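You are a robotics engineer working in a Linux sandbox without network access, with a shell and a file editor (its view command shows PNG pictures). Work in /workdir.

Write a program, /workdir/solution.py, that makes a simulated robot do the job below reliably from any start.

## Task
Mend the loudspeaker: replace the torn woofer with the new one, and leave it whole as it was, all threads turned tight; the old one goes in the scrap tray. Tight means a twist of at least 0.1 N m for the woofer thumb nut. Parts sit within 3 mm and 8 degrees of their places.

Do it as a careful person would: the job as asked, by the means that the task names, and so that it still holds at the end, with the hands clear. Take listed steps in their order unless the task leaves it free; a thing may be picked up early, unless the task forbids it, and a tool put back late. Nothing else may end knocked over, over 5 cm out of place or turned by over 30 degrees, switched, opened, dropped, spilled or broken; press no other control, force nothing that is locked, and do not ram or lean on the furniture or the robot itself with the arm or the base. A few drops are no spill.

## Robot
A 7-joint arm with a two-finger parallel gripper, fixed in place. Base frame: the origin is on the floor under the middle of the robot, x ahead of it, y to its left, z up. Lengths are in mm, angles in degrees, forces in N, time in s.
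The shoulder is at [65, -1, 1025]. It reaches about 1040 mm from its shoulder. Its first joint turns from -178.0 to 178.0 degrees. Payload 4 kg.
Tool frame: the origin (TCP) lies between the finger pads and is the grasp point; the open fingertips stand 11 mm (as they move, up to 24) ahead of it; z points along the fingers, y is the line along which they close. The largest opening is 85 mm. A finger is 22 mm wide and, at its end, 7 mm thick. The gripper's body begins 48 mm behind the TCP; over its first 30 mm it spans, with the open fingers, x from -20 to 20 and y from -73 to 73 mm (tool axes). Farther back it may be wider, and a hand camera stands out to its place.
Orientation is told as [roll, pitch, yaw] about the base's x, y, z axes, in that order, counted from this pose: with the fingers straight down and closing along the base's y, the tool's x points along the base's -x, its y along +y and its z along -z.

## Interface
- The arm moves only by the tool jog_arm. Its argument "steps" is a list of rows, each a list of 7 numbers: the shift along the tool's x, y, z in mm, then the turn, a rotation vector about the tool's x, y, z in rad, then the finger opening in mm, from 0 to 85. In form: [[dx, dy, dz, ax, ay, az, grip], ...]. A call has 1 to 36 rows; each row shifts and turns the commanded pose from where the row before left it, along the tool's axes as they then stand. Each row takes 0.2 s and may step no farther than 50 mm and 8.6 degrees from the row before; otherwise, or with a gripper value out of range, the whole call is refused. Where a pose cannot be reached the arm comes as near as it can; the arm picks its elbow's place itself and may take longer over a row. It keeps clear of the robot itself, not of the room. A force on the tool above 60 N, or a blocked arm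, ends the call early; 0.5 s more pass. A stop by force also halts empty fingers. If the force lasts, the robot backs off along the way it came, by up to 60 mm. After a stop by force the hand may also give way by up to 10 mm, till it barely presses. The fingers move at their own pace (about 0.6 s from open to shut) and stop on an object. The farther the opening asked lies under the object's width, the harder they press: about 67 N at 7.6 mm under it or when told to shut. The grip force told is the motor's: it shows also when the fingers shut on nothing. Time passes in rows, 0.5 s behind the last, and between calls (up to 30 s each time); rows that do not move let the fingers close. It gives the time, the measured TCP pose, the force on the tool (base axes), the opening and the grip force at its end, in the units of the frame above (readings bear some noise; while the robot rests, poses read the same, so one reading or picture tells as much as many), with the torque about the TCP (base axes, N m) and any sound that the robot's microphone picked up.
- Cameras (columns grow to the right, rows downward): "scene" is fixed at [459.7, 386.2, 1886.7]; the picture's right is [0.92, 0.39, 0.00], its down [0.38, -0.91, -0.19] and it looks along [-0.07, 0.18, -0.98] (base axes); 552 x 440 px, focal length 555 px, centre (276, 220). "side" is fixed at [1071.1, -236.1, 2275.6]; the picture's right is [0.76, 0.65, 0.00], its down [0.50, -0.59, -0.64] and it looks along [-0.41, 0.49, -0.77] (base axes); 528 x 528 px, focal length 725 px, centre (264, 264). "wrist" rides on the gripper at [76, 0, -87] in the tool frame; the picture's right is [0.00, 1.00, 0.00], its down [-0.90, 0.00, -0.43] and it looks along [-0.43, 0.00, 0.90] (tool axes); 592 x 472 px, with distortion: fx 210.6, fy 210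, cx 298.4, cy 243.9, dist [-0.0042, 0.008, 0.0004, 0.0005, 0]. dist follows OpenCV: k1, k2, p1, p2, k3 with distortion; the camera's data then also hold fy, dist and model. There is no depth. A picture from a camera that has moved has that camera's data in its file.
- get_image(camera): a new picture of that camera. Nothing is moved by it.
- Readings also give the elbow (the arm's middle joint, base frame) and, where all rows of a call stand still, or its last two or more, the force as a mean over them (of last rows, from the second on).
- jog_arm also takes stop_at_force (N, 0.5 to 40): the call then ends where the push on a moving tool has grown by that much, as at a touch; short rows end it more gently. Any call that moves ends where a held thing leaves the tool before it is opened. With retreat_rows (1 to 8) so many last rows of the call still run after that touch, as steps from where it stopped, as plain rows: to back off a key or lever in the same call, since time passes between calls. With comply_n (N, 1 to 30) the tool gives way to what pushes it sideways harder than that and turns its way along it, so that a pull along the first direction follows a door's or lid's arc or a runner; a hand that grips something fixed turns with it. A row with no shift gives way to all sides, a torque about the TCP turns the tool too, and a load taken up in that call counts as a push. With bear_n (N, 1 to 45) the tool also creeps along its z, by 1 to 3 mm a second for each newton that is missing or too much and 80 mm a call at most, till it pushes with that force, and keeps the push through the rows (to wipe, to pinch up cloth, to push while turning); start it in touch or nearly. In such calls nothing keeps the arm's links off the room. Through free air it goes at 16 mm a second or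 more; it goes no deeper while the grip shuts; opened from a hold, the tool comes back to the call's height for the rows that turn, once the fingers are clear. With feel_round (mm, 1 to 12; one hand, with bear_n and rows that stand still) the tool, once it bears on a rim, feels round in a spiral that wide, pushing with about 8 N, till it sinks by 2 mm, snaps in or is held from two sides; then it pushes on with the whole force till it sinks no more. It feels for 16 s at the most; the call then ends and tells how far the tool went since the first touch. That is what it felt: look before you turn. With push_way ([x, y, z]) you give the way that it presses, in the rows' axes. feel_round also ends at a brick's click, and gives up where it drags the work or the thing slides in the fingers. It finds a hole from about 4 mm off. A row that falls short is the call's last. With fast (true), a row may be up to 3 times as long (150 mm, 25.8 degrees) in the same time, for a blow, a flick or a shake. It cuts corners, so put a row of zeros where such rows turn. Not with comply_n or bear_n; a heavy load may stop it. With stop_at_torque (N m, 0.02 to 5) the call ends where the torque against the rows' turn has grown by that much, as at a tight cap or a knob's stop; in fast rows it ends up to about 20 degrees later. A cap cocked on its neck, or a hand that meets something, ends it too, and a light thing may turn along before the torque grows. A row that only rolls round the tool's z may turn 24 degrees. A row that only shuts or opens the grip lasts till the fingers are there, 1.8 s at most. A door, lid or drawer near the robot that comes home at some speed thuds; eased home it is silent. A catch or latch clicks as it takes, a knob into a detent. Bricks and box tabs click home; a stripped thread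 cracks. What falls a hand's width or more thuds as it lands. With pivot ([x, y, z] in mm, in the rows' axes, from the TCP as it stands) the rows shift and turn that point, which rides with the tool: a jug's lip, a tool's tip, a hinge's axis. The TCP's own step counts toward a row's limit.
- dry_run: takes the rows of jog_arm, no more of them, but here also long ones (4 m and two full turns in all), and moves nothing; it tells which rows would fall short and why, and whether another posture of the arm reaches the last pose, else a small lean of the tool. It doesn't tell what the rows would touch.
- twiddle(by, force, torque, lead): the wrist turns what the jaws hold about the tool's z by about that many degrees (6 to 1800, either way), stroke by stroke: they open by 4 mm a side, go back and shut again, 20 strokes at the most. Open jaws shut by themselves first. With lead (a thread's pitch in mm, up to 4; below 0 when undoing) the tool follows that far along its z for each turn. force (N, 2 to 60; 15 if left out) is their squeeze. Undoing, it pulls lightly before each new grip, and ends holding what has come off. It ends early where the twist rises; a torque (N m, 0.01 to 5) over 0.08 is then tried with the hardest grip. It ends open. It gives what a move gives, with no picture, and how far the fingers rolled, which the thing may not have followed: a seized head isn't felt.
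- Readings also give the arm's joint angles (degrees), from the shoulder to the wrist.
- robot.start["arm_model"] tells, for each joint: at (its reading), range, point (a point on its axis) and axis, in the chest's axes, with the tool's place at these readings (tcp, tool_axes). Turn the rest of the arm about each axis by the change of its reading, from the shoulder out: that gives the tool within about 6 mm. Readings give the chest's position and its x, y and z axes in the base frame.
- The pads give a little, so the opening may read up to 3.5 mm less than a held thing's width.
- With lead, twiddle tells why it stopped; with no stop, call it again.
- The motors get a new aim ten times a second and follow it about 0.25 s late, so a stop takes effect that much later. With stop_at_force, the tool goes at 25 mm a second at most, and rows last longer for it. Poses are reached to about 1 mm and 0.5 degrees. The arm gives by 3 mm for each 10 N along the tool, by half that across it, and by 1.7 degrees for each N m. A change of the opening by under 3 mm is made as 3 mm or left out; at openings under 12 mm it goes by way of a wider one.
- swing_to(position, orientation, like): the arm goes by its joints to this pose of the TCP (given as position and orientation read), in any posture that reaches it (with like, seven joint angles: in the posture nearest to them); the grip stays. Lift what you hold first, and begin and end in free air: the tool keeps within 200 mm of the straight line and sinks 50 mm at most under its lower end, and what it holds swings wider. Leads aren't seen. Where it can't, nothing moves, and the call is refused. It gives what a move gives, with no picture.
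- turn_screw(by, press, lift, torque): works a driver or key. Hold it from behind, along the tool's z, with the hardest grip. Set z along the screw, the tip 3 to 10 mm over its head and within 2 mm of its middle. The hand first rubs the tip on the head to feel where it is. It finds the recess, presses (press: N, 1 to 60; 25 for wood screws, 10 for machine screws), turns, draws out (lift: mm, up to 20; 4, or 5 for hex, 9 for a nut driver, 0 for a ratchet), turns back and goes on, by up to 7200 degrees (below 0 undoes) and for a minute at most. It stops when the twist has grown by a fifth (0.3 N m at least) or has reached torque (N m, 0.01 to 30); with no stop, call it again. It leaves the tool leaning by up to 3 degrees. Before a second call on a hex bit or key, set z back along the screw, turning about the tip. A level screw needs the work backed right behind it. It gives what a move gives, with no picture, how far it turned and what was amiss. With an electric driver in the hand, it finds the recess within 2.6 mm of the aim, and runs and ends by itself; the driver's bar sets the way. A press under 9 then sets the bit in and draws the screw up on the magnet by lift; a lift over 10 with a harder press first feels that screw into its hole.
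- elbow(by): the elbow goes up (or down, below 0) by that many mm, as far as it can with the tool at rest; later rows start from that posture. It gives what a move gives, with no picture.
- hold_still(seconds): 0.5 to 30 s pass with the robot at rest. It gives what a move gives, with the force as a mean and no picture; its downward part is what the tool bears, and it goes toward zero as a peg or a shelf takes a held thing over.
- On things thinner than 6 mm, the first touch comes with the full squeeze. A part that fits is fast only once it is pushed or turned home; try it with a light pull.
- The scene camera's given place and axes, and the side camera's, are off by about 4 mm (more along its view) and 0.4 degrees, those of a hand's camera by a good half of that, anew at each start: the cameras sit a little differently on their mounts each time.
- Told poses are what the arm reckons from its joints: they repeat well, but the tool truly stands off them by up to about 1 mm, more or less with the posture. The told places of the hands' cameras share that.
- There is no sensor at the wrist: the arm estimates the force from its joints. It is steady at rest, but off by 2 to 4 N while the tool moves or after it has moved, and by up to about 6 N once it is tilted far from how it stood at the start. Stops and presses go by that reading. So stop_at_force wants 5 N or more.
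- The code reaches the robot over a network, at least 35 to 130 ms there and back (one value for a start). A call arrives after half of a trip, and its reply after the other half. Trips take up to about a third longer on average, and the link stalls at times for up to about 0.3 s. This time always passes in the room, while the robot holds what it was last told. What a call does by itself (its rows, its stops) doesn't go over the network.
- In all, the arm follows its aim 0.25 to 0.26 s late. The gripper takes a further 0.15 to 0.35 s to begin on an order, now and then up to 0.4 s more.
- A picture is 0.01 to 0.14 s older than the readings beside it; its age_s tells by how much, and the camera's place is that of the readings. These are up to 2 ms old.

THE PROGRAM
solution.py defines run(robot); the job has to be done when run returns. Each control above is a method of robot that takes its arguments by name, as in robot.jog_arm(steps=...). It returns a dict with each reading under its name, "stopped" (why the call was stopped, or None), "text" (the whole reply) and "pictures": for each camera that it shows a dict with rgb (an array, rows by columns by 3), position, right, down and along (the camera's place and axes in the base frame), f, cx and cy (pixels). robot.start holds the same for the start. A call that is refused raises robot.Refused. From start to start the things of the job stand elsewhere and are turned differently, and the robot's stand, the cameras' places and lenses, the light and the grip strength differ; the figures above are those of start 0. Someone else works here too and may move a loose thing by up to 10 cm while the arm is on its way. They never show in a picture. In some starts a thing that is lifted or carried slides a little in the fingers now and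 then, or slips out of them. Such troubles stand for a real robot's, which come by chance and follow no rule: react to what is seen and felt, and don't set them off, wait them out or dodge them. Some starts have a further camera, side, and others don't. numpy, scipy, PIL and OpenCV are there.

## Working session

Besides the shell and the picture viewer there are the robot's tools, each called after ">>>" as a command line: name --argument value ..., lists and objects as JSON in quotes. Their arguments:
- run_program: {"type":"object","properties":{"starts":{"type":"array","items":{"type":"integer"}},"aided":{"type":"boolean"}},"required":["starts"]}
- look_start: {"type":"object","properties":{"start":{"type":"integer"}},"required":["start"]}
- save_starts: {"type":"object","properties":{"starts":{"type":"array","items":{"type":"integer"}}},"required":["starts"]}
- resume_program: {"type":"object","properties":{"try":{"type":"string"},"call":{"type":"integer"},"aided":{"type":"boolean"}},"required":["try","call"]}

Start 0 reads:
time_s: 0.0
position: [144.7, 346.8, 1135.1]
orientation: [0.0, 0.0, 0.0]
force: [-0.1, -0.1, 0.0]
ft_torque: [0.03, 0.0, 0.0]
finger_gap: 85.3
finger_force: 0.1
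joint angles: [75.9, 5.8, -0.1, 83.9, 0.0, 90.2, 104.0]
elbow: [75.9, 40.1, 1443.0]
chest position: [-0.0, -0.1, 1024.8]
chest axes: [[1.0, -0.0002, 0.0], [0.0002, 1.0, 0.0], [0.0, 0.0, 1.0]]
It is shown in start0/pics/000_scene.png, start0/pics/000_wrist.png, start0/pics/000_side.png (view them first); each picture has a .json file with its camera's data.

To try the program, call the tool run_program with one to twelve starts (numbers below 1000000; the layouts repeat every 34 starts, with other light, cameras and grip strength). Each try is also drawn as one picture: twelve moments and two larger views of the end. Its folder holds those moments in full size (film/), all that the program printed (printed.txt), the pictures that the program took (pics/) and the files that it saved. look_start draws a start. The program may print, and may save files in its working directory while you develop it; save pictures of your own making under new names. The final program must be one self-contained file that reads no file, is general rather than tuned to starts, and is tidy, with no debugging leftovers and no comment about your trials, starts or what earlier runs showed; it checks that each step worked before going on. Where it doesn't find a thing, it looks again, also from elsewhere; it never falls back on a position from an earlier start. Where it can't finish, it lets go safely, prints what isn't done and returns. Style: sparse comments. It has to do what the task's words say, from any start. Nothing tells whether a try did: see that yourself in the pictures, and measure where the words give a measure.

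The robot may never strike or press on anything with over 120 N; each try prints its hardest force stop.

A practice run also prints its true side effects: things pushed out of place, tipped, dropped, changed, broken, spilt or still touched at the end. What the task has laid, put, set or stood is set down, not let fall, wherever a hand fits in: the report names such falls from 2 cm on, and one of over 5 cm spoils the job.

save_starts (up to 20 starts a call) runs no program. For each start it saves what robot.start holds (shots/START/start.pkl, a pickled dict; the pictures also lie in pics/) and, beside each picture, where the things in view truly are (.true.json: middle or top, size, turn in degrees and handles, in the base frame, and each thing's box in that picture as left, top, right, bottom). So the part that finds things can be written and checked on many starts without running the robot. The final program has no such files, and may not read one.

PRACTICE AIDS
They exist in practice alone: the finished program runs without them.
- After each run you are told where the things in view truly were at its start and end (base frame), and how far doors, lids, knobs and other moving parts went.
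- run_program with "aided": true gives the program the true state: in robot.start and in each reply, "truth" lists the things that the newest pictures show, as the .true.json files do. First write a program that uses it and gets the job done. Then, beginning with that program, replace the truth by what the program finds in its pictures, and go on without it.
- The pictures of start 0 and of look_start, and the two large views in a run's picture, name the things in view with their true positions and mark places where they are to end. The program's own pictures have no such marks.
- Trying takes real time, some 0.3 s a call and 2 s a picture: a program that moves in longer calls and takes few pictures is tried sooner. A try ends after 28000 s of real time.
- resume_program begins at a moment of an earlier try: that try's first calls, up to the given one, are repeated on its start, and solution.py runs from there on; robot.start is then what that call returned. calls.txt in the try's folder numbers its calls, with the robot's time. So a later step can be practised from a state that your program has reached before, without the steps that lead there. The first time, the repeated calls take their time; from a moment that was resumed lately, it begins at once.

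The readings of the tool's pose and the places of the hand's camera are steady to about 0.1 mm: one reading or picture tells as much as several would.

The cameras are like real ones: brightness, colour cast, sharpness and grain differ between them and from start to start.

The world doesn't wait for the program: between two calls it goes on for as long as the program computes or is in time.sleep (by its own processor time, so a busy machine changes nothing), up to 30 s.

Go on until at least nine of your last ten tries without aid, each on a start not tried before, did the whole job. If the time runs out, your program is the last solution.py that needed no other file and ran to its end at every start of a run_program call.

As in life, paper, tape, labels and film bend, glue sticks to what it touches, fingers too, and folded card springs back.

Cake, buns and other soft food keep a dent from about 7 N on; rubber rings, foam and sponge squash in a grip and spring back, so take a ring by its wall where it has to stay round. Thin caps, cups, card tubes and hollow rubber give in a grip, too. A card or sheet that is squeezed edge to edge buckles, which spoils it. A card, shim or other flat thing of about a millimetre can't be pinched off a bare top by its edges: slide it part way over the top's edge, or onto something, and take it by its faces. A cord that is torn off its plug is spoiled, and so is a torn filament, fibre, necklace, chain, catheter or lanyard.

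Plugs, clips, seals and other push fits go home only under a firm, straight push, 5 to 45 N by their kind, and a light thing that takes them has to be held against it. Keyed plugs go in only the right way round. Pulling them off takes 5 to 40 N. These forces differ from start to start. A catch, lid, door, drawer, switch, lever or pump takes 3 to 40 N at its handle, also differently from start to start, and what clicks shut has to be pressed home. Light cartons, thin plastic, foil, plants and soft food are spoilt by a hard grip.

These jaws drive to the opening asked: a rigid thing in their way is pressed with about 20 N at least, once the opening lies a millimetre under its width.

```bash
cd /workdir; ls -laR . | head -50; cat start0/pics/*.json; nproc; python3 -c "import cv2, scipy, numpy; print(cv2.__version__, scipy.__version__, numpy.__version__)"
```

```text
.:
total 16
drwxr-xr-x  4 agent agent 4096 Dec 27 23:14 .
drwxr-xr-x 22 root  root  4096 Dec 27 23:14 ..
drwxr-xr-x  2 agent agent 4096 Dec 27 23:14 pics
drwxr-xr-x  3 agent agent 4096 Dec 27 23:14 start0

./pics:
total 8
drwxr-xr-x 2 agent agent 4096 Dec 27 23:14 .
drwxr-xr-x 4 agent agent 4096 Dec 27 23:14 ..

./start0:
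total 12
drwxr-xr-x 3 agent agent 4096 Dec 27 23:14 .
drwxr-xr-x 4 agent agent 4096 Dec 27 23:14 ..
drwxr-xr-x 2 agent agent 4096 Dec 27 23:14 pics

./start0/pics:
total 1268
drwxr-xr-x 2 agent agent   4096 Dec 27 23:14 .
drwxr-xr-x 3 agent agent   4096 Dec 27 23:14 ..
-rw-r--r-- 1 agent agent    195 Jan  1  1970 000_scene.json
-rw-r--r-- 1 agent agent 449725 Jan  1  1970 000_scene.png
-rw-r--r-- 1 agent agent    195 Jan  1  1970 000_side.json
-rw-r--r-- 1 agent agent 434537 Jan  1  1970 000_side.png
-rw-r--r-- 1 agent agent    270 Jan  1  1970 000_wrist.json
-rw-r--r-- 1 agent agent 386629 Jan  1  1970 000_wrist.png
{"position": [459.7, 386.2, 1886.7], "right": [0.9226, 0.3857, 0.0], "down": [0.3784, -0.9052, -0.1934], "along": [-0.0746, 0.1784, -0.9811], "f": 554.7, "cx": 276.0, "cy": 220.0, "age_s": 0.025}{"position": [1071.1, -236.1, 2275.6], "right": [0.7634, 0.6459, 0.0], "down": [0.4981, -0.5887, -0.6366], "along": [-0.4112, 0.486, -0.7712], "f": 725.3, "cx": 264.0, "cy": 264.0, "age_s": 0.05}{"position": [69.7, 346.6, 1222.4], "right": [0.0016, 1.0, 0.0003], "down": [0.9029, -0.0015, 0.4299], "along": [0.4299, -0.0005, -0.9029], "f": 210.6, "cx": 298.4, "cy": 243.9, "fy": 210.0, "dist": [-0.0042, 0.008, 0.0004, 0.0005, 0], "model": "radial", "age_s": 0.021}2
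4.12.0 1.16.1 2.3.5
```

View /workdir/start0/pics/000_scene.png

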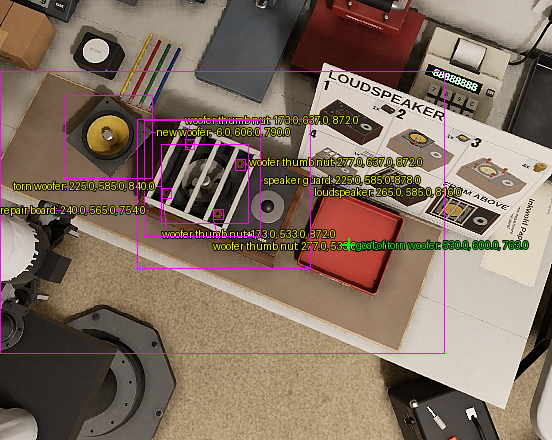

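View /workdir/start0/pics/000_wrist.png

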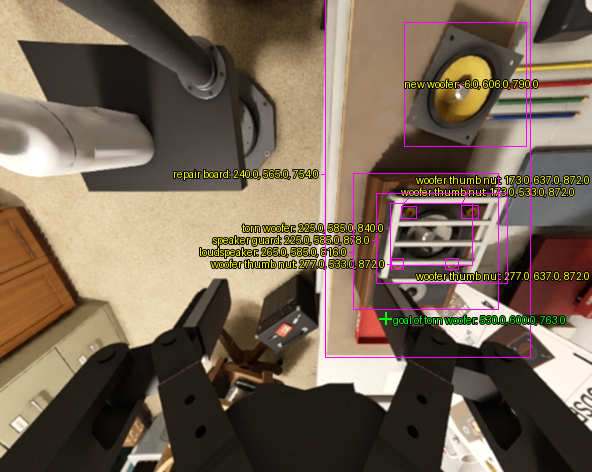

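View /workdir/start0/pics/000_side.png

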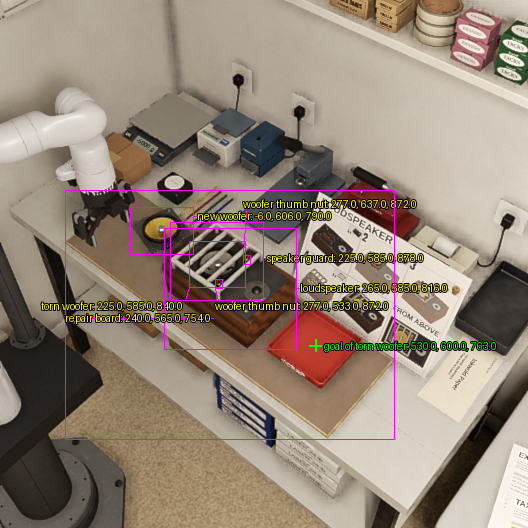

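>>> save_starts --starts '[0,1,2,3,4,5,6,7,8,9,10,11,12,13,14,15,16,17,18,19]'

```text
shots/0: start.pkl, pics/000_scene.true.json, pics/000_wrist.true.json, pics/000_side.true.json
shots/1: start.pkl, pics/000_scene.true.json, pics/000_wrist.true.json, pics/000_side.true.json
shots/2: start.pkl, pics/000_scene.true.json, pics/000_wrist.true.json, pics/000_side.true.json
shots/3: start.pkl, pics/000_scene.true.json, pics/000_wrist.true.json, pics/000_side.true.json
shots/4: start.pkl, pics/000_scene.true.json, pics/000_wrist.true.json, pics/000_side.true.json
shots/5: start.pkl, pics/000_scene.true.json, pics/000_wrist.true.json, pics/000_side.true.json
shots/6: start.pkl, pics/000_scene.true.json, pics/000_wrist.true.json, pics/000_side.true.json
shots/7: start.pkl, pics/000_scene.true.json, pics/000_wrist.true.json, pics/000_side.true.json
shots/8: start.pkl, pics/000_scene.true.json, pics/000_wrist.true.json, pics/000_side.true.json
shots/9: start.pkl, pics/000_scene.true.json, pics/000_wrist.true.json, pics/000_side.true.json
shots/10: start.pkl, pics/000_scene.true.json, pics/000_wrist.true.json, pics/000_side.true.json
shots/11: start.pkl, pics/000_scene.true.json, pics/000_wrist.true.json, pics/000_side.true.json
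shots/12: start.pkl, pics/000_scene.true.json, pics/000_wrist.true.json, pics/000_side.true.json
shots/13: start.pkl, pics/000_scene.true.json, pics/000_wrist.true.json, pics/000_side.true.json
shots/14: start.pkl, pics/000_scene.true.json, pics/000_wrist.true.json, pics/000_side.true.json
shots/15: start.pkl, pics/000_scene.true.json, pics/000_wrist.true.json, pics/000_side.true.json
shots/16: start.pkl, pics/000_scene.true.json, pics/000_wrist.true.json, pics/000_side.true.json
shots/17: start.pkl, pics/000_scene.true.json, pics/000_wrist.true.json, pics/000_side.true.json
shots/18: start.pkl, pics/000_scene.true.json, pics/000_wrist.true.json, pics/000_side.true.json
shots/19: start.pkl, pics/000_scene.true.json, pics/000_wrist.true.json, pics/000_side.true.json
```

```bash
cd /workdir; ls -R shots/0; cat shots/0/pics/000_scene.true.json; echo; python3 -c "
import pickle
d=pickle.load(open('shots/0/start.pkl','rb'))
for k,v in d.items():
    if k=='pictures':
        for c,p in v.items():
            print(c,{a:(b.shape if a=='rgb' else b) for a,b in p.items()})
    else: print(k,':',v)
"
```

```text
shots/0:
pics
start.pkl

shots/0/pics:
000_scene.json
000_scene.png
000_scene.true.json
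000_side.json
000_side.png
000_side.true.json
000_wrist.json
000_wrist.png
000_wrist.true.json
{"time_s": 0.0, "things": [{"name": "new woofer", "centre": [-6.0, 606.0, 790.0], "size": [126.0, 126.0, 62.0], "yaw": 73.0, "tilt": 0, "foot_top_z": [759.0, 821.0], "box": [65, 95, 152, 178]}, {"name": "woofer thumb nut", "centre": [173.0, 533.0, 872.0], "size": [18.0, 17.0, 20.0], "yaw": 0.0, "tilt": 0, "foot_top_z": [862.0, 882.0], "box": [162, 188, 171, 198]}, {"name": "woofer thumb nut", "centre": [173.0, 637.0, 872.0], "size": [18.0, 17.0, 20.0], "yaw": 0.0, "tilt": 0, "foot_top_z": [862.0, 882.0], "box": [185, 139, 194, 149]}, {"name": "woofer thumb nut", "centre": [277.0, 533.0, 872.0], "size": [18.0, 17.0, 20.0], "yaw": 0.0, "tilt": 0, "foot_top_z": [862.0, 882.0], "box": [213, 209, 223, 219]}, {"name": "woofer thumb nut", "centre": [277.0, 637.0, 872.0], "size": [18.0, 17.0, 20.0], "yaw": 0.0, "tilt": 0, "foot_top_z": [862.0, 882.0], "box": [235, 159, 245, 170]}, {"name": "speaker guard", "centre": [225.0, 585.0, 878.0], "size": [162.0, 170.0, 38.0], "yaw": 0.0, "tilt": 0, "foot_top_z": [859.0, 897.0], "box": [144, 120, 260, 236]}, {"name": "torn woofer", "centre": [225.0, 585.0, 840.0], "size": [126.0, 126.0, 62.0], "yaw": 0.0, "tilt": 0, "foot_top_z": [809.0, 871.0], "box": [161, 144, 248, 223]}, {"name": "scrap tray", "top": [530.0, 600.0, 763.0], "size": [160.0, 160.0], "yaw": 0.0}, {"name": "loudspeaker", "centre": [265.0, 585.0, 816.0], "size": [280.0, 190.0, 115.0], "yaw": 0.0, "tilt": 0, "foot_top_z": [759.0, 874.0], "box": [137, 119, 310, 268]}, {"name": "repair board", "centre": [240.0, 565.0, 754.0], "size": [920.0, 270.0, 9.0], "yaw": 0.0, "tilt": 0, "foot_top_z": [750.0, 759.0], "box": [0, 71, 444, 353]}]}
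stopped : None
text : time_s: 0.0
position: [144.7, 346.8, 1135.1]
orientation: [0.0, 0.0, 0.0]
force: [-0.1, -0.1, 0.0]
ft_torque: [0.03, 0.0, 0.0]
finger_gap: 85.3
finger_force: 0.1
joint angles: [75.9, 5.8, -0.1, 83.9, 0.0, 90.2, 104.0]
elbow: [75.9, 40.1, 1443.0]
chest position: [-0.0, -0.1, 1024.8]
chest axes: [[1.0, -0.0002, 0.0], [0.0002, 1.0, 0.0], [0.0, 0.0, 1.0]]
time_s : 0.0
position : [144.7, 346.8, 1135.1]
orientation : [0.0, 0.0, 0.0]
force : [-0.1, -0.1, 0.0]
ft_torque : [0.03, 0.0, 0.0]
finger_gap : 85.3
finger_force : 0.1
joint angles : [75.9, 5.8, -0.1, 83.9, 0.0, 90.2, 104.0]
elbow : [75.9, 40.1, 1443.0]
chest position : [-0.0, -0.1, 1024.8]
chest axes : [[1.0, -0.0002, 0.0], [0.0002, 1.0, 0.0], [0.0, 0.0, 1.0]]
scene {'position': array([ 459.7,  386.2, 1886.7]), 'right': array([0.9226, 0.3857, 0.    ]), 'down': array([ 0.3784, -0.9052, -0.1934]), 'along': array([-0.0746,  0.1784, -0.9811]), 'f': 554.7, 'cx': 276.0, 'cy': 220.0, 'age_s': 0.025, 'rgb': (440, 552, 3)}
wrist {'position': array([  69.7,  346.6, 1222.4]), 'right': array([1.6e-03, 1.0e+00, 3.0e-04]), 'down': array([ 0.9029, -0.0015,  0.4299]), 'along': array([ 4.299e-01, -5.000e-04, -9.029e-01]), 'f': 210.6, 'cx': 298.4, 'cy': 243.9, 'fy': 210.0, 'dist': array([-0.0042,  0.008 ,  0.0004,  0.0005,  0.    ]), 'model': 'radial', 'age_s': 0.021, 'rgb': (472, 592, 3)}
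side {'position': array([1071.1, -236.1, 2275.6]), 'right': array([0.7634, 0.6459, 0.    ]), 'down': array([ 0.4981, -0.5887, -0.6366]), 'along': array([-0.4112,  0.486 , -0.7712]), 'f': 725.3, 'cx': 264.0, 'cy': 264.0, 'age_s': 0.05, 'rgb': (528, 528, 3)}
arm_model : {'at': [75.94, 5.83, -0.11, 83.93, -0.01, 90.23, 103.99], 'range': [[-175.0, 175.0], [-126.0, 126.0], [-175.0, 175.0], [2.0, 145.0], [-175.0, 175.0], [-117.0, 117.0], [-175.0, 175.0]], 'point': [[60.0, 0.0, -128.4], [65.2, -1.3, 0.0], [76.6, 17.9, 209.3], [75.6, 40.1, 418.6], [119.7, 244.0, 419.5], [145.1, 346.8, 419.9], [144.8, 346.9, 252.4]], 'axis': [[0.0, 0.0, 1.0], [-0.97, 0.243, 0.0], [-0.0247, -0.0985, -0.9948], [-0.9705, 0.2412, 0.0002], [-0.2412, -0.9705, -0.0042], [-0.9705, 0.2412, 0.0004], [0.0003, -0.0003, 1.0]], 'slides': [False, False, False, False, False, False, False], 'tcp': [144.8, 346.9, 110.4], 'tool_axes': [[-1.0, -0.0005, 0.0003], [-0.0005, 1.0, 0.0003], [-0.0003, 0.0003, -1.0]]}
```

>>> save_starts --starts '[20,21,22,23,24,25,26,27,28,29,30,31,32,33]'

```text
shots/20: start.pkl, pics/000_scene.true.json, pics/000_wrist.true.json, pics/000_side.true.json
shots/21: start.pkl, pics/000_scene.true.json, pics/000_wrist.true.json, pics/000_side.true.json
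shots/22: start.pkl, pics/000_scene.true.json, pics/000_wrist.true.json, pics/000_side.true.json
shots/23: start.pkl, pics/000_scene.true.json, pics/000_wrist.true.json, pics/000_side.true.json
shots/24: start.pkl, pics/000_scene.true.json, pics/000_wrist.true.json, pics/000_side.true.json
shots/25: start.pkl, pics/000_scene.true.json, pics/000_wrist.true.json, pics/000_side.true.json
shots/26: start.pkl, pics/000_scene.true.json, pics/000_wrist.true.json, pics/000_side.true.json
shots/27: start.pkl, pics/000_scene.true.json, pics/000_wrist.true.json, pics/000_side.true.json
shots/28: start.pkl, pics/000_scene.true.json, pics/000_wrist.true.json, pics/000_side.true.json
shots/29: start.pkl, pics/000_scene.true.json, pics/000_wrist.true.json, pics/000_side.true.json
shots/30: start.pkl, pics/000_scene.true.json, pics/000_wrist.true.json, pics/000_side.true.json
shots/31: start.pkl, pics/000_scene.true.json, pics/000_wrist.true.json, pics/000_side.true.json
shots/32: start.pkl, pics/000_scene.true.json, pics/000_wrist.true.json, pics/000_side.true.json
shots/33: start.pkl, pics/000_scene.true.json, pics/000_wrist.true.json, pics/000_side.true.json
```

```bash
cd /workdir; cat > summ.py <<'E'
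import pickle, json, numpy as np
for s in range(34):
    d=pickle.load(open(f'shots/{s}/start.pkl','rb'))
    t=json.load(open(f'shots/{s}/pics/000_scene.true.json'))['things']
    print(s, d['position'], d['orientation'], 'sh',np.round(np.array(d['arm_model']['point'][1])+d['chest position']), list(d['pictures']), d['joint angles'])
    for x in t:
        if 'nut' in x['name']: continue
        print('    ',x['name'], x.get('centre',x.get('top')), x['size'], x['yaw'], x.get('foot_top_z'))
    print('     nuts',[(x['centre'],x['yaw']) for x in t if 'nut' in x['name']], [x['size'] for x in t if 'nut' in x['name']][:1])
E
python3 summ.py | head -130
```

```text
0 [144.7, 346.8, 1135.1] [0.0, 0.0, 0.0] sh [ 6.500e+01 -1.000e+00  1.025e+03] ['scene', 'wrist', 'side'] [75.9, 5.8, -0.1, 83.9, 0.0, 90.2, 104.0]
     new woofer [-6.0, 606.0, 790.0] [126.0, 126.0, 62.0] 73.0 [759.0, 821.0]
     speaker guard [225.0, 585.0, 878.0] [162.0, 170.0, 38.0] 0.0 [859.0, 897.0]
     torn woofer [225.0, 585.0, 840.0] [126.0, 126.0, 62.0] 0.0 [809.0, 871.0]
     scrap tray [530.0, 600.0, 763.0] [160.0, 160.0] 0.0 None
     loudspeaker [265.0, 585.0, 816.0] [280.0, 190.0, 115.0] 0.0 [759.0, 874.0]
     repair board [240.0, 565.0, 754.0] [920.0, 270.0, 9.0] 0.0 [750.0, 759.0]
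     nuts [([173.0, 533.0, 872.0], 0.0), ([173.0, 637.0, 872.0], 0.0), ([277.0, 533.0, 872.0], 0.0), ([277.0, 637.0, 872.0], 0.0)] [[18.0, 17.0, 20.0]]
1 [150.3, 344.4, 1179.9] [0.0, 0.0, 0.0] sh [ 6.600e+01 -1.000e+00  1.025e+03] ['scene', 'wrist', 'side'] [83.2, 6.0, 9.5, 75.6, -1.0, 98.5, 106.1]
     new woofer [-13.0, 656.0, 790.0] [126.0, 126.0, 62.0] -93.0 [759.0, 821.0]
     speaker guard [225.0, 585.0, 878.0] [162.0, 170.0, 38.0] 0.0 [859.0, 897.0]
     torn woofer [225.0, 585.0, 840.0] [126.0, 126.0, 62.0] 0.0 [809.0, 871.0]
     scrap tray [530.0, 600.0, 763.0] [160.0, 160.0] 0.0 None
     nuts [([173.0, 533.0, 872.0], 0.0), ([173.0, 637.0, 872.0], 0.0), ([277.0, 533.0, 872.0], 0.0), ([277.0, 637.0, 872.0], 0.0)] [[18.0, 17.0, 20.0]]
2 [317.7, 332.1, 1096.6] [0.0, 0.0, 0.0] sh [  64.   -3. 1025.] ['scene', 'wrist', 'side'] [52.0, 14.7, 0.0, 79.9, 0.0, 85.3, 128.1]
     new woofer [410.0, 550.0, 790.0] [126.0, 126.0, 62.0] 3.0 [759.0, 821.0]
     speaker guard [537.0, 361.0, 878.0] [162.0, 170.0, 38.0] -45.0 [859.0, 897.0]
     torn woofer [537.0, 361.0, 840.0] [126.0, 126.0, 62.0] -45.0 [809.0, 871.0]
     scrap tray [764.0, 156.0, 763.0] [160.0, 160.0] -45.0 None
     loudspeaker [566.0, 332.0, 816.0] [280.0, 190.0, 115.0] -45.0 [759.0, 874.0]
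     repair board [534.0, 336.0, 754.0] [920.0, 270.0, 9.0] -45.0 [750.0, 759.0]
     nuts [([464.0, 361.0, 872.0], -45.0), ([537.0, 434.0, 872.0], -45.0), ([537.0, 287.0, 872.0], -45.0), ([611.0, 361.0, 872.0], -45.0)] [[18.0, 17.0, 20.0]]
3 [236.4, 293.3, 1152.1] [0.1, 0.0, 0.0] sh [  64.   -3. 1025.] ['scene', 'wrist', 'side'] [58.8, 3.8, 0.0, 83.1, 0.0, 93.0, 121.2]
     new woofer [90.0, 561.0, 790.0] [126.0, 126.0, 62.0] 9.0 [759.0, 821.0]
     speaker guard [275.0, 485.0, 878.0] [162.0, 170.0, 38.0] 0.0 [859.0, 897.0]
     torn woofer [275.0, 485.0, 840.0] [126.0, 126.0, 62.0] 0.0 [809.0, 871.0]
     scrap tray [580.0, 500.0, 763.0] [160.0, 160.0] 0.0 None
     loudspeaker [315.0, 485.0, 816.0] [280.0, 190.0, 115.0] 0.0 [759.0, 874.0]
     repair board [290.0, 465.0, 754.0] [920.0, 270.0, 9.0] 0.0 [750.0, 759.0]
     nuts [([223.0, 433.0, 872.0], 0.0), ([223.0, 537.0, 872.0], 0.0), ([327.0, 433.0, 872.0], 0.0), ([327.0, 537.0, 872.0], 0.0)] [[18.0, 17.0, 20.0]]
4 [137.5, 350.0, 1131.3] [0.0, 0.1, 0.1] sh [ 6.500e+01 -1.000e+00  1.025e+03] ['scene', 'wrist', 'side'] [77.0, 6.0, -0.4, 84.4, 0.0, 89.6, 102.7]
     new woofer [5.0, 562.0, 790.0] [126.0, 126.0, 62.0] -140.0 [759.0, 821.0]
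     speaker guard [225.0, 585.0, 878.0] [162.0, 170.0, 38.0] 0.0 [859.0, 897.0]
     torn woofer [225.0, 585.0, 840.0] [126.0, 126.0, 62.0] 0.0 [809.0, 871.0]
     scrap tray [530.0, 600.0, 763.0] [160.0, 160.0] 0.0 None
     loudspeaker [265.0, 585.0, 816.0] [280.0, 190.0, 115.0] 0.0 [759.0, 874.0]
     repair board [240.0, 565.0, 754.0] [920.0, 270.0, 9.0] 0.0 [750.0, 759.0]
     nuts [([173.0, 533.0, 872.0], 0.0), ([173.0, 637.0, 872.0], 0.0), ([277.0, 533.0, 872.0], 0.0), ([277.0, 637.0, 872.0], 0.0)] [[18.0, 17.0, 20.0]]
5 [363.6, 281.3, 1144.2] [0.0, 0.0, 0.1] sh [  64.   -4. 1025.] ['scene', 'wrist', 'side'] [41.6, 13.8, -1.3, 72.5, 0.3, 93.7, 137.2]
     new woofer [288.0, 409.0, 790.0] [126.0, 126.0, 62.0] -151.0 [759.0, 821.0]
     speaker guard [467.0, 219.0, 878.0] [162.0, 170.0, 38.0] -45.0 [859.0, 897.0]
     torn woofer [467.0, 219.0, 840.0] [126.0, 126.0, 62.0] -45.0 [809.0, 871.0]
     scrap tray [693.0, 14.0, 763.0] [160.0, 160.0] -45.0 None
     loudspeaker [495.0, 191.0, 816.0] [280.0, 190.0, 115.0] -45.0 [759.0, 874.0]
     repair board [463.0, 195.0, 754.0] [920.0, 270.0, 9.0] -45.0 [750.0, 759.0]
     nuts [([393.0, 219.0, 872.0], -45.0), ([467.0, 293.0, 872.0], -45.0), ([467.0, 146.0, 872.0], -45.0), ([540.0, 219.0, 872.0], -45.0)] [[18.0, 17.0, 20.0]]
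6 [-7.8, 375.9, 1162.4] [0.0, 0.0, 0.0] sh [6.500e+01 1.000e+00 1.025e+03] ['scene', 'wrist', 'side'] [98.9, 9.5, -1.4, 74.7, 0.2, 95.8, 79.8]
     new woofer [10.0, 597.0, 790.0] [126.0, 126.0, 62.0] -101.0 [759.0, 821.0]
     speaker guard [225.0, 535.0, 878.0] [162.0, 170.0, 38.0] 0.0 [859.0, 897.0]
     torn woofer [225.0, 535.0, 840.0] [126.0, 126.0, 62.0] 0.0 [809.0, 871.0]
     scrap tray [530.0, 550.0, 763.0] [160.0, 160.0] 0.0 None
     nuts [([173.0, 483.0, 872.0], 0.0), ([173.0, 587.0, 872.0], 0.0), ([277.0, 483.0, 872.0], 0.0), ([277.0, 587.0, 872.0], 0.0)] [[18.0, 17.0, 20.0]]
7 [162.0, 339.7, 1161.1] [0.1, -0.1, -0.1] sh [  65.   -2. 1025.] ['scene', 'wrist', 'side'] [75.4, 5.5, 2.6, 79.5, -0.2, 94.9, 107.1]
     new woofer [280.0, 348.0, 790.0] [126.0, 126.0, 62.0] -179.0 [759.0, 821.0]
     speaker guard [467.0, 219.0, 878.0] [162.0, 170.0, 38.0] -45.0 [859.0, 897.0]
     torn woofer [467.0, 219.0, 840.0] [126.0, 126.0, 62.0] -45.0 [809.0, 871.0]
     scrap tray [693.0, 14.0, 763.0] [160.0, 160.0] -45.0 None
     nuts [([393.0, 219.0, 872.0], -45.0), ([467.0, 293.0, 872.0], -45.0), ([467.0, 146.0, 872.0], -45.0), ([540.0, 219.0, 872.0], -45.0)] [[18.0, 17.0, 20.0]]
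8 [304.3, 344.7, 1096.9] [0.1, 0.1, 0.0] sh [  65.   -3. 1025.] ['scene', 'wrist', 'side'] [58.2, 14.9, 5.1, 79.7, -1.4, 85.5, 126.9]
     new woofer [317.0, 500.0, 790.0] [126.0, 126.0, 62.0] -59.0 [759.0, 821.0]
     speaker guard [467.0, 290.0, 878.0] [162.0, 170.0, 38.0] -45.0 [859.0, 897.0]
     torn woofer [467.0, 290.0, 840.0] [126.0, 126.0, 62.0] -45.0 [809.0, 871.0]
     scrap tray [693.0, 85.0, 763.0] [160.0, 160.0] -45.0 None
     loudspeaker [495.0, 262.0, 816.0] [280.0, 190.0, 115.0] -45.0 [759.0, 874.0]
     repair board [463.0, 265.0, 754.0] [920.0, 270.0, 9.0] -45.0 [750.0, 759.0]
     pencil [470.0, 576.0, 753.0] [8.0, 7.0, 176.0] -45.0 [748.0, 758.0]
     pencil [453.0, 593.0, 753.0] [8.0, 7.0, 176.0] -45.0 [748.0, 758.0]
     nuts [([393.0, 290.0, 872.0], -45.0), ([467.0, 363.0, 872.0], -45.0), ([467.0, 216.0, 872.0], -45.0), ([540.0, 290.0, 872.0], -45.0)] [[18.0, 17.0, 20.0]]
9 [217.0, 307.8, 1122.1] [0.0, 0.0, 0.0] sh [  65.   -3. 1025.] ['scene', 'wrist', 'side'] [62.1, 4.3, -0.7, 88.1, 0.1, 87.6, 117.2]
     new woofer [95.0, 521.0, 790.0] [126.0, 126.0, 62.0] -131.0 [759.0, 821.0]
     speaker guard [325.0, 535.0, 878.0] [162.0, 170.0, 38.0] 0.0 [859.0, 897.0]
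     torn woofer [325.0, 535.0, 840.0] [126.0, 126.0, 62.0] 0.0 [809.0, 871.0]
     scrap tray [630.0, 550.0, 763.0] [160.0, 160.0] 0.0 None
     loudspeaker [365.0, 535.0, 816.0] [280.0, 190.0, 115.0] 0.0 [759.0, 874.0]
     repair board [340.0, 515.0, 754.0] [920.0, 270.0, 9.0] 0.0 [750.0, 759.0]
     nuts [([273.0, 483.0, 872.0], 0.0), ([273.0, 587.0, 872.0], 0.0), ([377.0, 483.0, 872.0], 0.0), ([377.0, 587.0, 872.0], 0.0)] [[18.0, 17.0, 20.0]]
10 [376.5, -9.5, 1161.6] [0.0, -0.1, 0.0] sh [  55.    2. 1025.] ['scene', 'wrist', 'side'] [-114.6, -25.1, -73.2, 83.5, -24.7, 102.8, -142.8]
     new woofer [417.0, 537.0, 790.0] [126.0, 126.0, 62.0] 109.0 [759.0, 821.0]
     speaker guard [537.0, 361.0, 878.0] [162.0, 170.0, 38.0] -45.0 [859.0, 897.0]
     torn woofer [537.0, 361.0, 840.0] [126.0, 126.0, 62.0] -45.0 [809.0, 871.0]
     scrap tray [764.0, 156.0, 763.0] [160.0, 160.0] -45.0 None
     nuts [([464.0, 361.0, 872.0], -45.0), ([537.0, 434.0, 872.0], -45.0), ([537.0, 287.0, 872.0], -45.0), ([611.0, 361.0, 872.0], -45.0)] [[18.0, 17.0, 20.0]]
11 [440.0, -134.7, 1124.2] [0.0, 0.0, 0.0] sh [  60.   -6. 1025.] ['scene', 'wrist', 'side'] [3.9, 12.7, 31.0, 79.1, -6.5, 89.9, -153.4]
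     new woofer [409.0, 509.0, 790.0] [126.0, 126.0, 62.0] 90.0 [759.0, 821.0]
     speaker guard [573.0, 325.0, 878.0] [162.0, 170.0, 38.0] -45.0 [859.0, 897.0]
     torn woofer [573.0, 325.0, 840.0] [126.0, 126.0, 62.0] -45.0 [809.0, 871.0]
     scrap tray [799.0, 120.0, 763.0] [160.0, 160.0] -45.0 None
     nuts [([499.0, 325.0, 872.0], -45.0), ([573.0, 399.0, 872.0], -45.0), ([573.0, 252.0, 872.0], -45.0), ([646.0, 325.0, 872.0], -45.0)] [[18.0, 17.0, 20.0]]
12 [368.7, 76.8, 1182.9] [0.0, 0.0, 0.0] sh [  65.    3. 1025.] ['scene', 'wrist', 'side'] [118.4, -21.5, 74.1, 82.1, 21.3, 103.2, 139.6]
     new woofer [325.0, 420.0, 790.0] [126.0, 126.0, 62.0] -142.0 [759.0, 821.0]
     speaker guard [502.0, 325.0, 878.0] [162.0, 170.0, 38.0] -45.0 [859.0, 897.0]
     torn woofer [502.0, 325.0, 840.0] [126.0, 126.0, 62.0] -45.0 [809.0, 871.0]
     scrap tray [728.0, 120.0, 763.0] [160.0, 160.0] -45.0 None
     nuts [([428.0, 325.0, 872.0], -45.0), ([502.0, 399.0, 872.0], -45.0), ([502.0, 252.0, 872.0], -45.0), ([576.0, 325.0, 872.0], -45.0)] [[18.0, 17.0, 20.0]]
13 [272.9, 258.8, 1159.5] [0.0, 0.0, 0.0] sh [  64.   -4. 1025.] ['scene', 'wrist', 'side'] [49.0, 3.0, -1.5, 82.7, 0.1, 94.4, 129.6]
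     new woofer [73.0, 662.0, 790.0] [126.0, 126.0, 62.0] -74.0 [759.0, 821.0]
     speaker guard [275.0, 585.0, 878.0] [162.0, 170.0, 38.0] 0.0 [859.0, 897.0]
     torn woofer [275.0, 585.0, 840.0] [126.0, 126.0, 62.0] 0.0 [809.0, 871.0]
     scrap tray [580.0, 600.0, 763.0] [160.0, 160.0] 0.0 None
     nuts [([223.0, 533.0, 872.0], 0.0), ([223.0, 637.0, 872.0], 0.0), ([327.0, 533.0, 872.0], 0.0), ([327.0, 637.0, 872.0], 0.0)] [[18.0, 17.0, 20.0]]
14 [239.7, 289.9, 1121.5] [0.0, 0.0, 0.0] sh [  64.   -3. 1025.] ['scene', 'wrist', 'side'] [58.0, 3.7, 0.1, 88.8, 0.0, 87.5, 122.1]
     new woofer [450.0, 492.0, 790.0] [126.0, 126.0, 62.0] -115.0 [759.0, 821.0]
     speaker guard [537.0, 290.0, 878.0] [162.0, 170.0, 38.0] -45.0 [859.0, 897.0]
     torn woofer [537.0, 290.0, 840.0] [126.0, 126.0, 62.0] -45.0 [809.0, 871.0]
     scrap tray [764.0, 85.0, 763.0] [160.0, 160.0] -45.0 None
     nuts [([464.0, 290.0, 872.0], -45.0), ([537.0, 364.0, 872.0], -45.0), ([537.0, 216.0, 872.0], -45.0), ([611.0, 290.0, 872.0], -45.0)] [[18.0, 17.0, 20.0]]
15 [362.0, 284.2, 1090.4] [0.0, 0.0, 0.1] sh [  63.   -4. 1025.] ['scene', 'wrist', 'side'] [36.7, 14.4, -8.5, 81.8, 2.1, 84.0, 135.0]
     new woofer [286.0, 347.0, 790.0] [126.0, 126.0, 62.0] -105.0 [759.0, 821.0]
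     speaker guard [502.0, 255.0, 878.0] [162.0, 170.0, 38.0] -45.0 [859.0, 897.0]
     torn woofer [502.0, 255.0, 840.0] [126.0, 126.0, 62.0] -45.0 [809.0, 871.0]
     scrap tray [728.0, 50.0, 763.0] [160.0, 160.0] -45.0 None
     loudspeaker [530.0, 226.0, 816.0] [280.0, 190.0, 115.0] -45.0 [759.0, 874.0]
     repair board [498.0, 230.0, 754.0] [920.0, 270.0, 9.0] -45.0 [750.0, 759.0]
     pencil [506.0, 541.0, 753.0] [8.0, 7.0, 176.0] -45.0 [748.0, 758.0]
     nuts [([428.0, 255.0, 872.0], -45.0), ([502.0, 328.0, 872.0], -45.0), ([502.0, 181.0, 872.0], -45.0), ([576.0, 255.0, 872.0], -45.0)] [[18.0, 17.0, 20.0]]
16 [149.9, 345.2, 1126.4] [-0.1, 0.1, -0.1] sh [ 6.500e+01 -1.000e+00  1.025e+03] ['scene', 'wrist', 'side'] [74.9, 5.9, -0.3, 85.5, 0.0, 88.7, 104.7]
     new woofer [256.0, 355.0, 790.0] [126.0, 126.0, 62.0] 117.0 [759.0, 821.0]
     speaker guard [431.0, 255.0, 878.0] [162.0, 170.0, 38.0] -45.0 [859.0, 897.0]
     torn woofer [431.0, 255.0, 840.0] [126.0, 126.0, 62.0] -45.0 [809.0, 871.0]
     scrap tray [658.0, 50.0, 763.0] [160.0, 160.0] -45.0 None
     nuts [([358.0, 255.0, 872.0], -45.0), ([431.0, 328.0, 872.0], -45.0), ([431.0, 181.0, 872.0], -45.0), ([505.0, 255.0, 872.0], -45.0)] [[18.0, 17.0, 20.0]]
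17 [266.4, 265.6, 1143.8] [0.0, 0.0, 0.0] sh [  64.   -4. 1025.] ['scene', 'wrist', 'side'] [49.3, 3.1, -2.8, 85.4, 0.1, 91.5, 127.9]
     new woofer [222.0, 388.0, 790.0] [126.0, 126.0, 62.0] -131.0 [759.0, 821.0]
     speaker guard [431.0, 255.0, 878.0] [162.0, 170.0, 38.0] -45.0 [859.0, 897.0]
     torn woofer [431.0, 255.0, 840.0] [126.0, 126.0, 62.0] -45.0 [809.0, 871.0]
     scrap tray [658.0, 50.0, 763.0] [160.0, 160.0] -45.0 None
     loudspeaker [460.0, 226.0, 816.0] [280.0, 190.0, 115.0] -45.0 [759.0, 874.0]
     repair board [428.0, 230.0, 754.0] [920.0, 270.0, 9.0] -45.0 [750.0, 759.0]
     nuts [([358.0, 255.0, 872.0], -45.0), ([431.0, 328.0, 872.0], -45.0), ([431.0, 181.0, 872.0], -45.0), ([505.0, 255.0, 872.0], -45.0)] [[18.0, 17.0, 20.0]]
18 [362.3, -102.6, 1161.1] [0.1, -0.1, -0.1] sh [  59.   -5. 1025.] ['scene', 'wrist', 'side'] [-10.6, 0.5, 8.6, 84.9, -0.2, 94.5, -161.0]
```

```bash
cd /workdir; python3 - <<'E'
import pickle, json, numpy as np
np.set_printoptions(suppress=True)
for s in range(34):
    d=pickle.load(open(f'shots/{s}/start.pkl','rb'))
    T={}
    for c in d['pictures']:
        for x in json.load(open(f'shots/{s}/pics/000_{c}.true.json'))['things']: T[x['name']]=x
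    g=T['speaker guard']; c=np.array(g['centre'][:2]); a=np.radians(g['yaw']); R=np.array([[np.cos(a),np.sin(a)],[-np.sin(a),np.cos(a)]])
    f=lambda n:(np.round(R@(np.array(T[n].get('centre',T[n].get('top'))[:2])-c)).tolist() if n in T else None)
    sc=d['pictures']['scene']
    print(s,g['centre'],g['yaw'],'new',f('new woofer'),T['new woofer']['yaw']-g['yaw'],'tray',f('scrap tray'),'brd',f('repair board'),len(d['pictures']),np.round(sc['position']),sc['f'],sc['rgb'].shape[:2], d['pictures']['wrist']['f'])
E
python3 - <<'E'
from PIL import Image
W=Image.new('RGB',(552*3,440*3))
for i in range(9):
    W.paste(Image.open(f'/workdir/shots/{i+1}/pics/000_scene.png'),((i%3)*552,(i//3)*440))
W.save('/workdir/m1.png')
im=Image.open('/workdir/shots/0/pics/000_scene.png').crop((290,50,552,260)).resize((262*5,210*5),Image.LANCZOS); im.save('/workdir/m2.png')
E
```

```text
0 [225.0, 585.0, 878.0] 0.0 new [-231.0, 21.0] 73.0 tray [305.0, 15.0] brd [15.0, -20.0] 3 [ 460.  386. 1887.] 554.7 (440, 552) 210.6
1 [225.0, 585.0, 878.0] 0.0 new [-238.0, 71.0] -93.0 tray [305.0, 15.0] brd None 3 [ 486.  266. 1847.] 550.0 (440, 552) 210.6
2 [537.0, 361.0, 878.0] -45.0 new [-223.0, 44.0] 48.0 tray [305.0, 16.0] brd [16.0, -20.0] 3 [ 328.   -2. 1838.] 553.1 (440, 552) 210.6
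3 [275.0, 485.0, 878.0] 0.0 new [-185.0, 76.0] 9.0 tray [305.0, 15.0] brd [15.0, -20.0] 3 [ 610.  195. 1822.] 559.8 (440, 552) 210.6
4 [225.0, 585.0, 878.0] 0.0 new [-220.0, -23.0] -140.0 tray [305.0, 15.0] brd [15.0, -20.0] 3 [ 544.  213. 1835.] 547.4 (440, 552) 210.6
5 [467.0, 219.0, 878.0] -45.0 new [-261.0, 8.0] -106.0 tray [305.0, 15.0] brd [14.0, -20.0] 3 [-208.  342. 1574.] 560.0 (440, 552) 210.6
6 [225.0, 535.0, 878.0] 0.0 new [-215.0, 62.0] -101.0 tray [305.0, 15.0] brd None 3 [ 386.  398. 1890.] 510.7 (440, 552) 210.6
7 [467.0, 219.0, 878.0] -45.0 new [-223.0, -41.0] -134.0 tray [305.0, 15.0] brd None 3 [ 708. -754. 1304.] 522.7 (440, 552) 210.6
8 [467.0, 290.0, 878.0] -45.0 new [-255.0, 42.0] -14.0 tray [305.0, 15.0] brd [15.0, -21.0] 3 [ 617. -551. 1542.] 537.3 (440, 552) 210.6
9 [325.0, 535.0, 878.0] 0.0 new [-230.0, -14.0] -131.0 tray [305.0, 15.0] brd [15.0, -20.0] 3 [ 606.  310. 1881.] 564.4 (440, 552) 210.6
10 [537.0, 361.0, 878.0] -45.0 new [-209.0, 40.0] 154.0 tray [305.0, 16.0] brd None 3 [ 306.   20. 1884.] 604.4 (440, 552) 210.6
11 [573.0, 325.0, 878.0] -45.0 new [-246.0, 14.0] 135.0 tray [305.0, 15.0] brd None 3 [ 306.  -75. 1901.] 583.5 (440, 552) 210.6
12 [502.0, 325.0, 878.0] -45.0 new [-192.0, -58.0] -97.0 tray [305.0, 15.0] brd None 3 [ 876. -552. 1416.] 537.4 (440, 552) 210.6
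13 [275.0, 585.0, 878.0] 0.0 new [-202.0, 77.0] -74.0 tray [305.0, 15.0] brd None 3 [ 476.  482. 1906.] 539.8 (440, 552) 210.6
14 [537.0, 290.0, 878.0] -45.0 new [-204.0, 81.0] -70.0 tray [305.0, 16.0] brd None 3 [ 599.   87. 1891.] 505.8 (440, 552) 210.6
15 [502.0, 255.0, 878.0] -45.0 new [-218.0, -88.0] -60.0 tray [305.0, 15.0] brd [15.0, -21.0] 3 [ 317. -162. 1866.] 585.8 (440, 552) 210.6
16 [431.0, 255.0, 878.0] -45.0 new [-194.0, -53.0] 162.0 tray [305.0, 16.0] brd None 3 [ 220. -146. 1838.] 587.7 (440, 552) 210.6
17 [431.0, 255.0, 878.0] -45.0 new [-242.0, -54.0] -86.0 tray [305.0, 16.0] brd [16.0, -20.0] 3 [ 337. -202. 1855.] 471.9 (440, 552) 210.6
18 [502.0, 255.0, 878.0] -45.0 new [-223.0, -25.0] 110.0 tray [305.0, 14.0] brd None 3 [ 826. -617. 1493.] 542.0 (440, 552) 210.6
19 [608.0, 290.0, 878.0] -45.0 new [-250.0, 4.0] 68.0 tray [305.0, 15.0] brd [16.0, -20.0] 3 [ 940. -617. 1346.] 542.6 (440, 552) 210.6
20 [275.0, 535.0, 878.0] 0.0 new [-248.0, 13.0] 38.0 tray [305.0, 15.0] brd None 3 [ 918.  166. 1674.] 519.2 (440, 552) 210.6
21 [573.0, 325.0, 878.0] -45.0 new [-217.0, -77.0] -26.0 tray [305.0, 15.0] brd None 3 [ 882. -704. 1200.] 539.8 (440, 552) 210.6
22 [225.0, 485.0, 878.0] 0.0 new [-215.0, -58.0] 118.0 tray [305.0, 15.0] brd None 3 [ 369.   61. 1871.] 578.2 (440, 552) 210.6
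23 [325.0, 535.0, 878.0] 0.0 new [-238.0, -13.0] -61.0 tray [305.0, 15.0] brd None 3 [1046.  -24. 1468.] 504.6 (440, 552) 210.6
24 [537.0, 290.0, 878.0] -45.0 new [-208.0, 37.0] 199.0 tray [305.0, 16.0] brd None 3 [ 350.   -7. 1855.] 582.3 (440, 552) 210.6
25 [502.0, 255.0, 878.0] -45.0 new [-218.0, -78.0] 142.0 tray [305.0, 15.0] brd [15.0, -21.0] 3 [1015. -596. 1321.] 521.7 (440, 552) 210.6
26 [431.0, 255.0, 878.0] -45.0 new [-207.0, 49.0] -101.0 tray [306.0, 15.0] brd None 3 [ 513.   68. 1891.] 510.5 (440, 552) 210.6
27 [635.0, -225.0, 878.0] -90.0 new [-211.0, 85.0] 167.0 tray [305.0, 15.0] brd None 3 [ 228. -383. 1858.] 562.6 (440, 552) 210.6
28 [225.0, 535.0, 878.0] 0.0 new [-191.0, 110.0] 93.0 tray [305.0, 15.0] brd [15.0, -20.0] 3 [ 397.  182. 1829.] 565.3 (440, 552) 210.6
29 [275.0, 535.0, 878.0] 0.0 new [-242.0, -7.0] 151.0 tray [305.0, 15.0] brd None 3 [ 861.  207. 1728.] 538.8 (440, 552) 210.6
30 [573.0, 325.0, 878.0] -45.0 new [-209.0, 88.0] 3.0 tray [305.0, 15.0] brd None 3 [ 419.   -4. 1894.] 587.9 (440, 552) 210.6
31 [175.0, 485.0, 878.0] 0.0 new [-182.0, 95.0] 5.0 tray [305.0, 15.0] brd [15.0, -20.0] 3 [ 329.  732. 1833.] 522.5 (440, 552) 210.6
32 [573.0, 325.0, 878.0] -45.0 new [-240.0, 64.0] 189.0 tray [305.0, 15.0] brd None 3 [ 360.  -60. 1869.] 555.6 (440, 552) 210.6
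33 [275.0, 535.0, 878.0] 0.0 new [-237.0, -8.0] -108.0 tray [305.0, 15.0] brd [15.0, -20.0] 3 [1105.  232. 1498.] 506.2 (440, 552) 210.6
```

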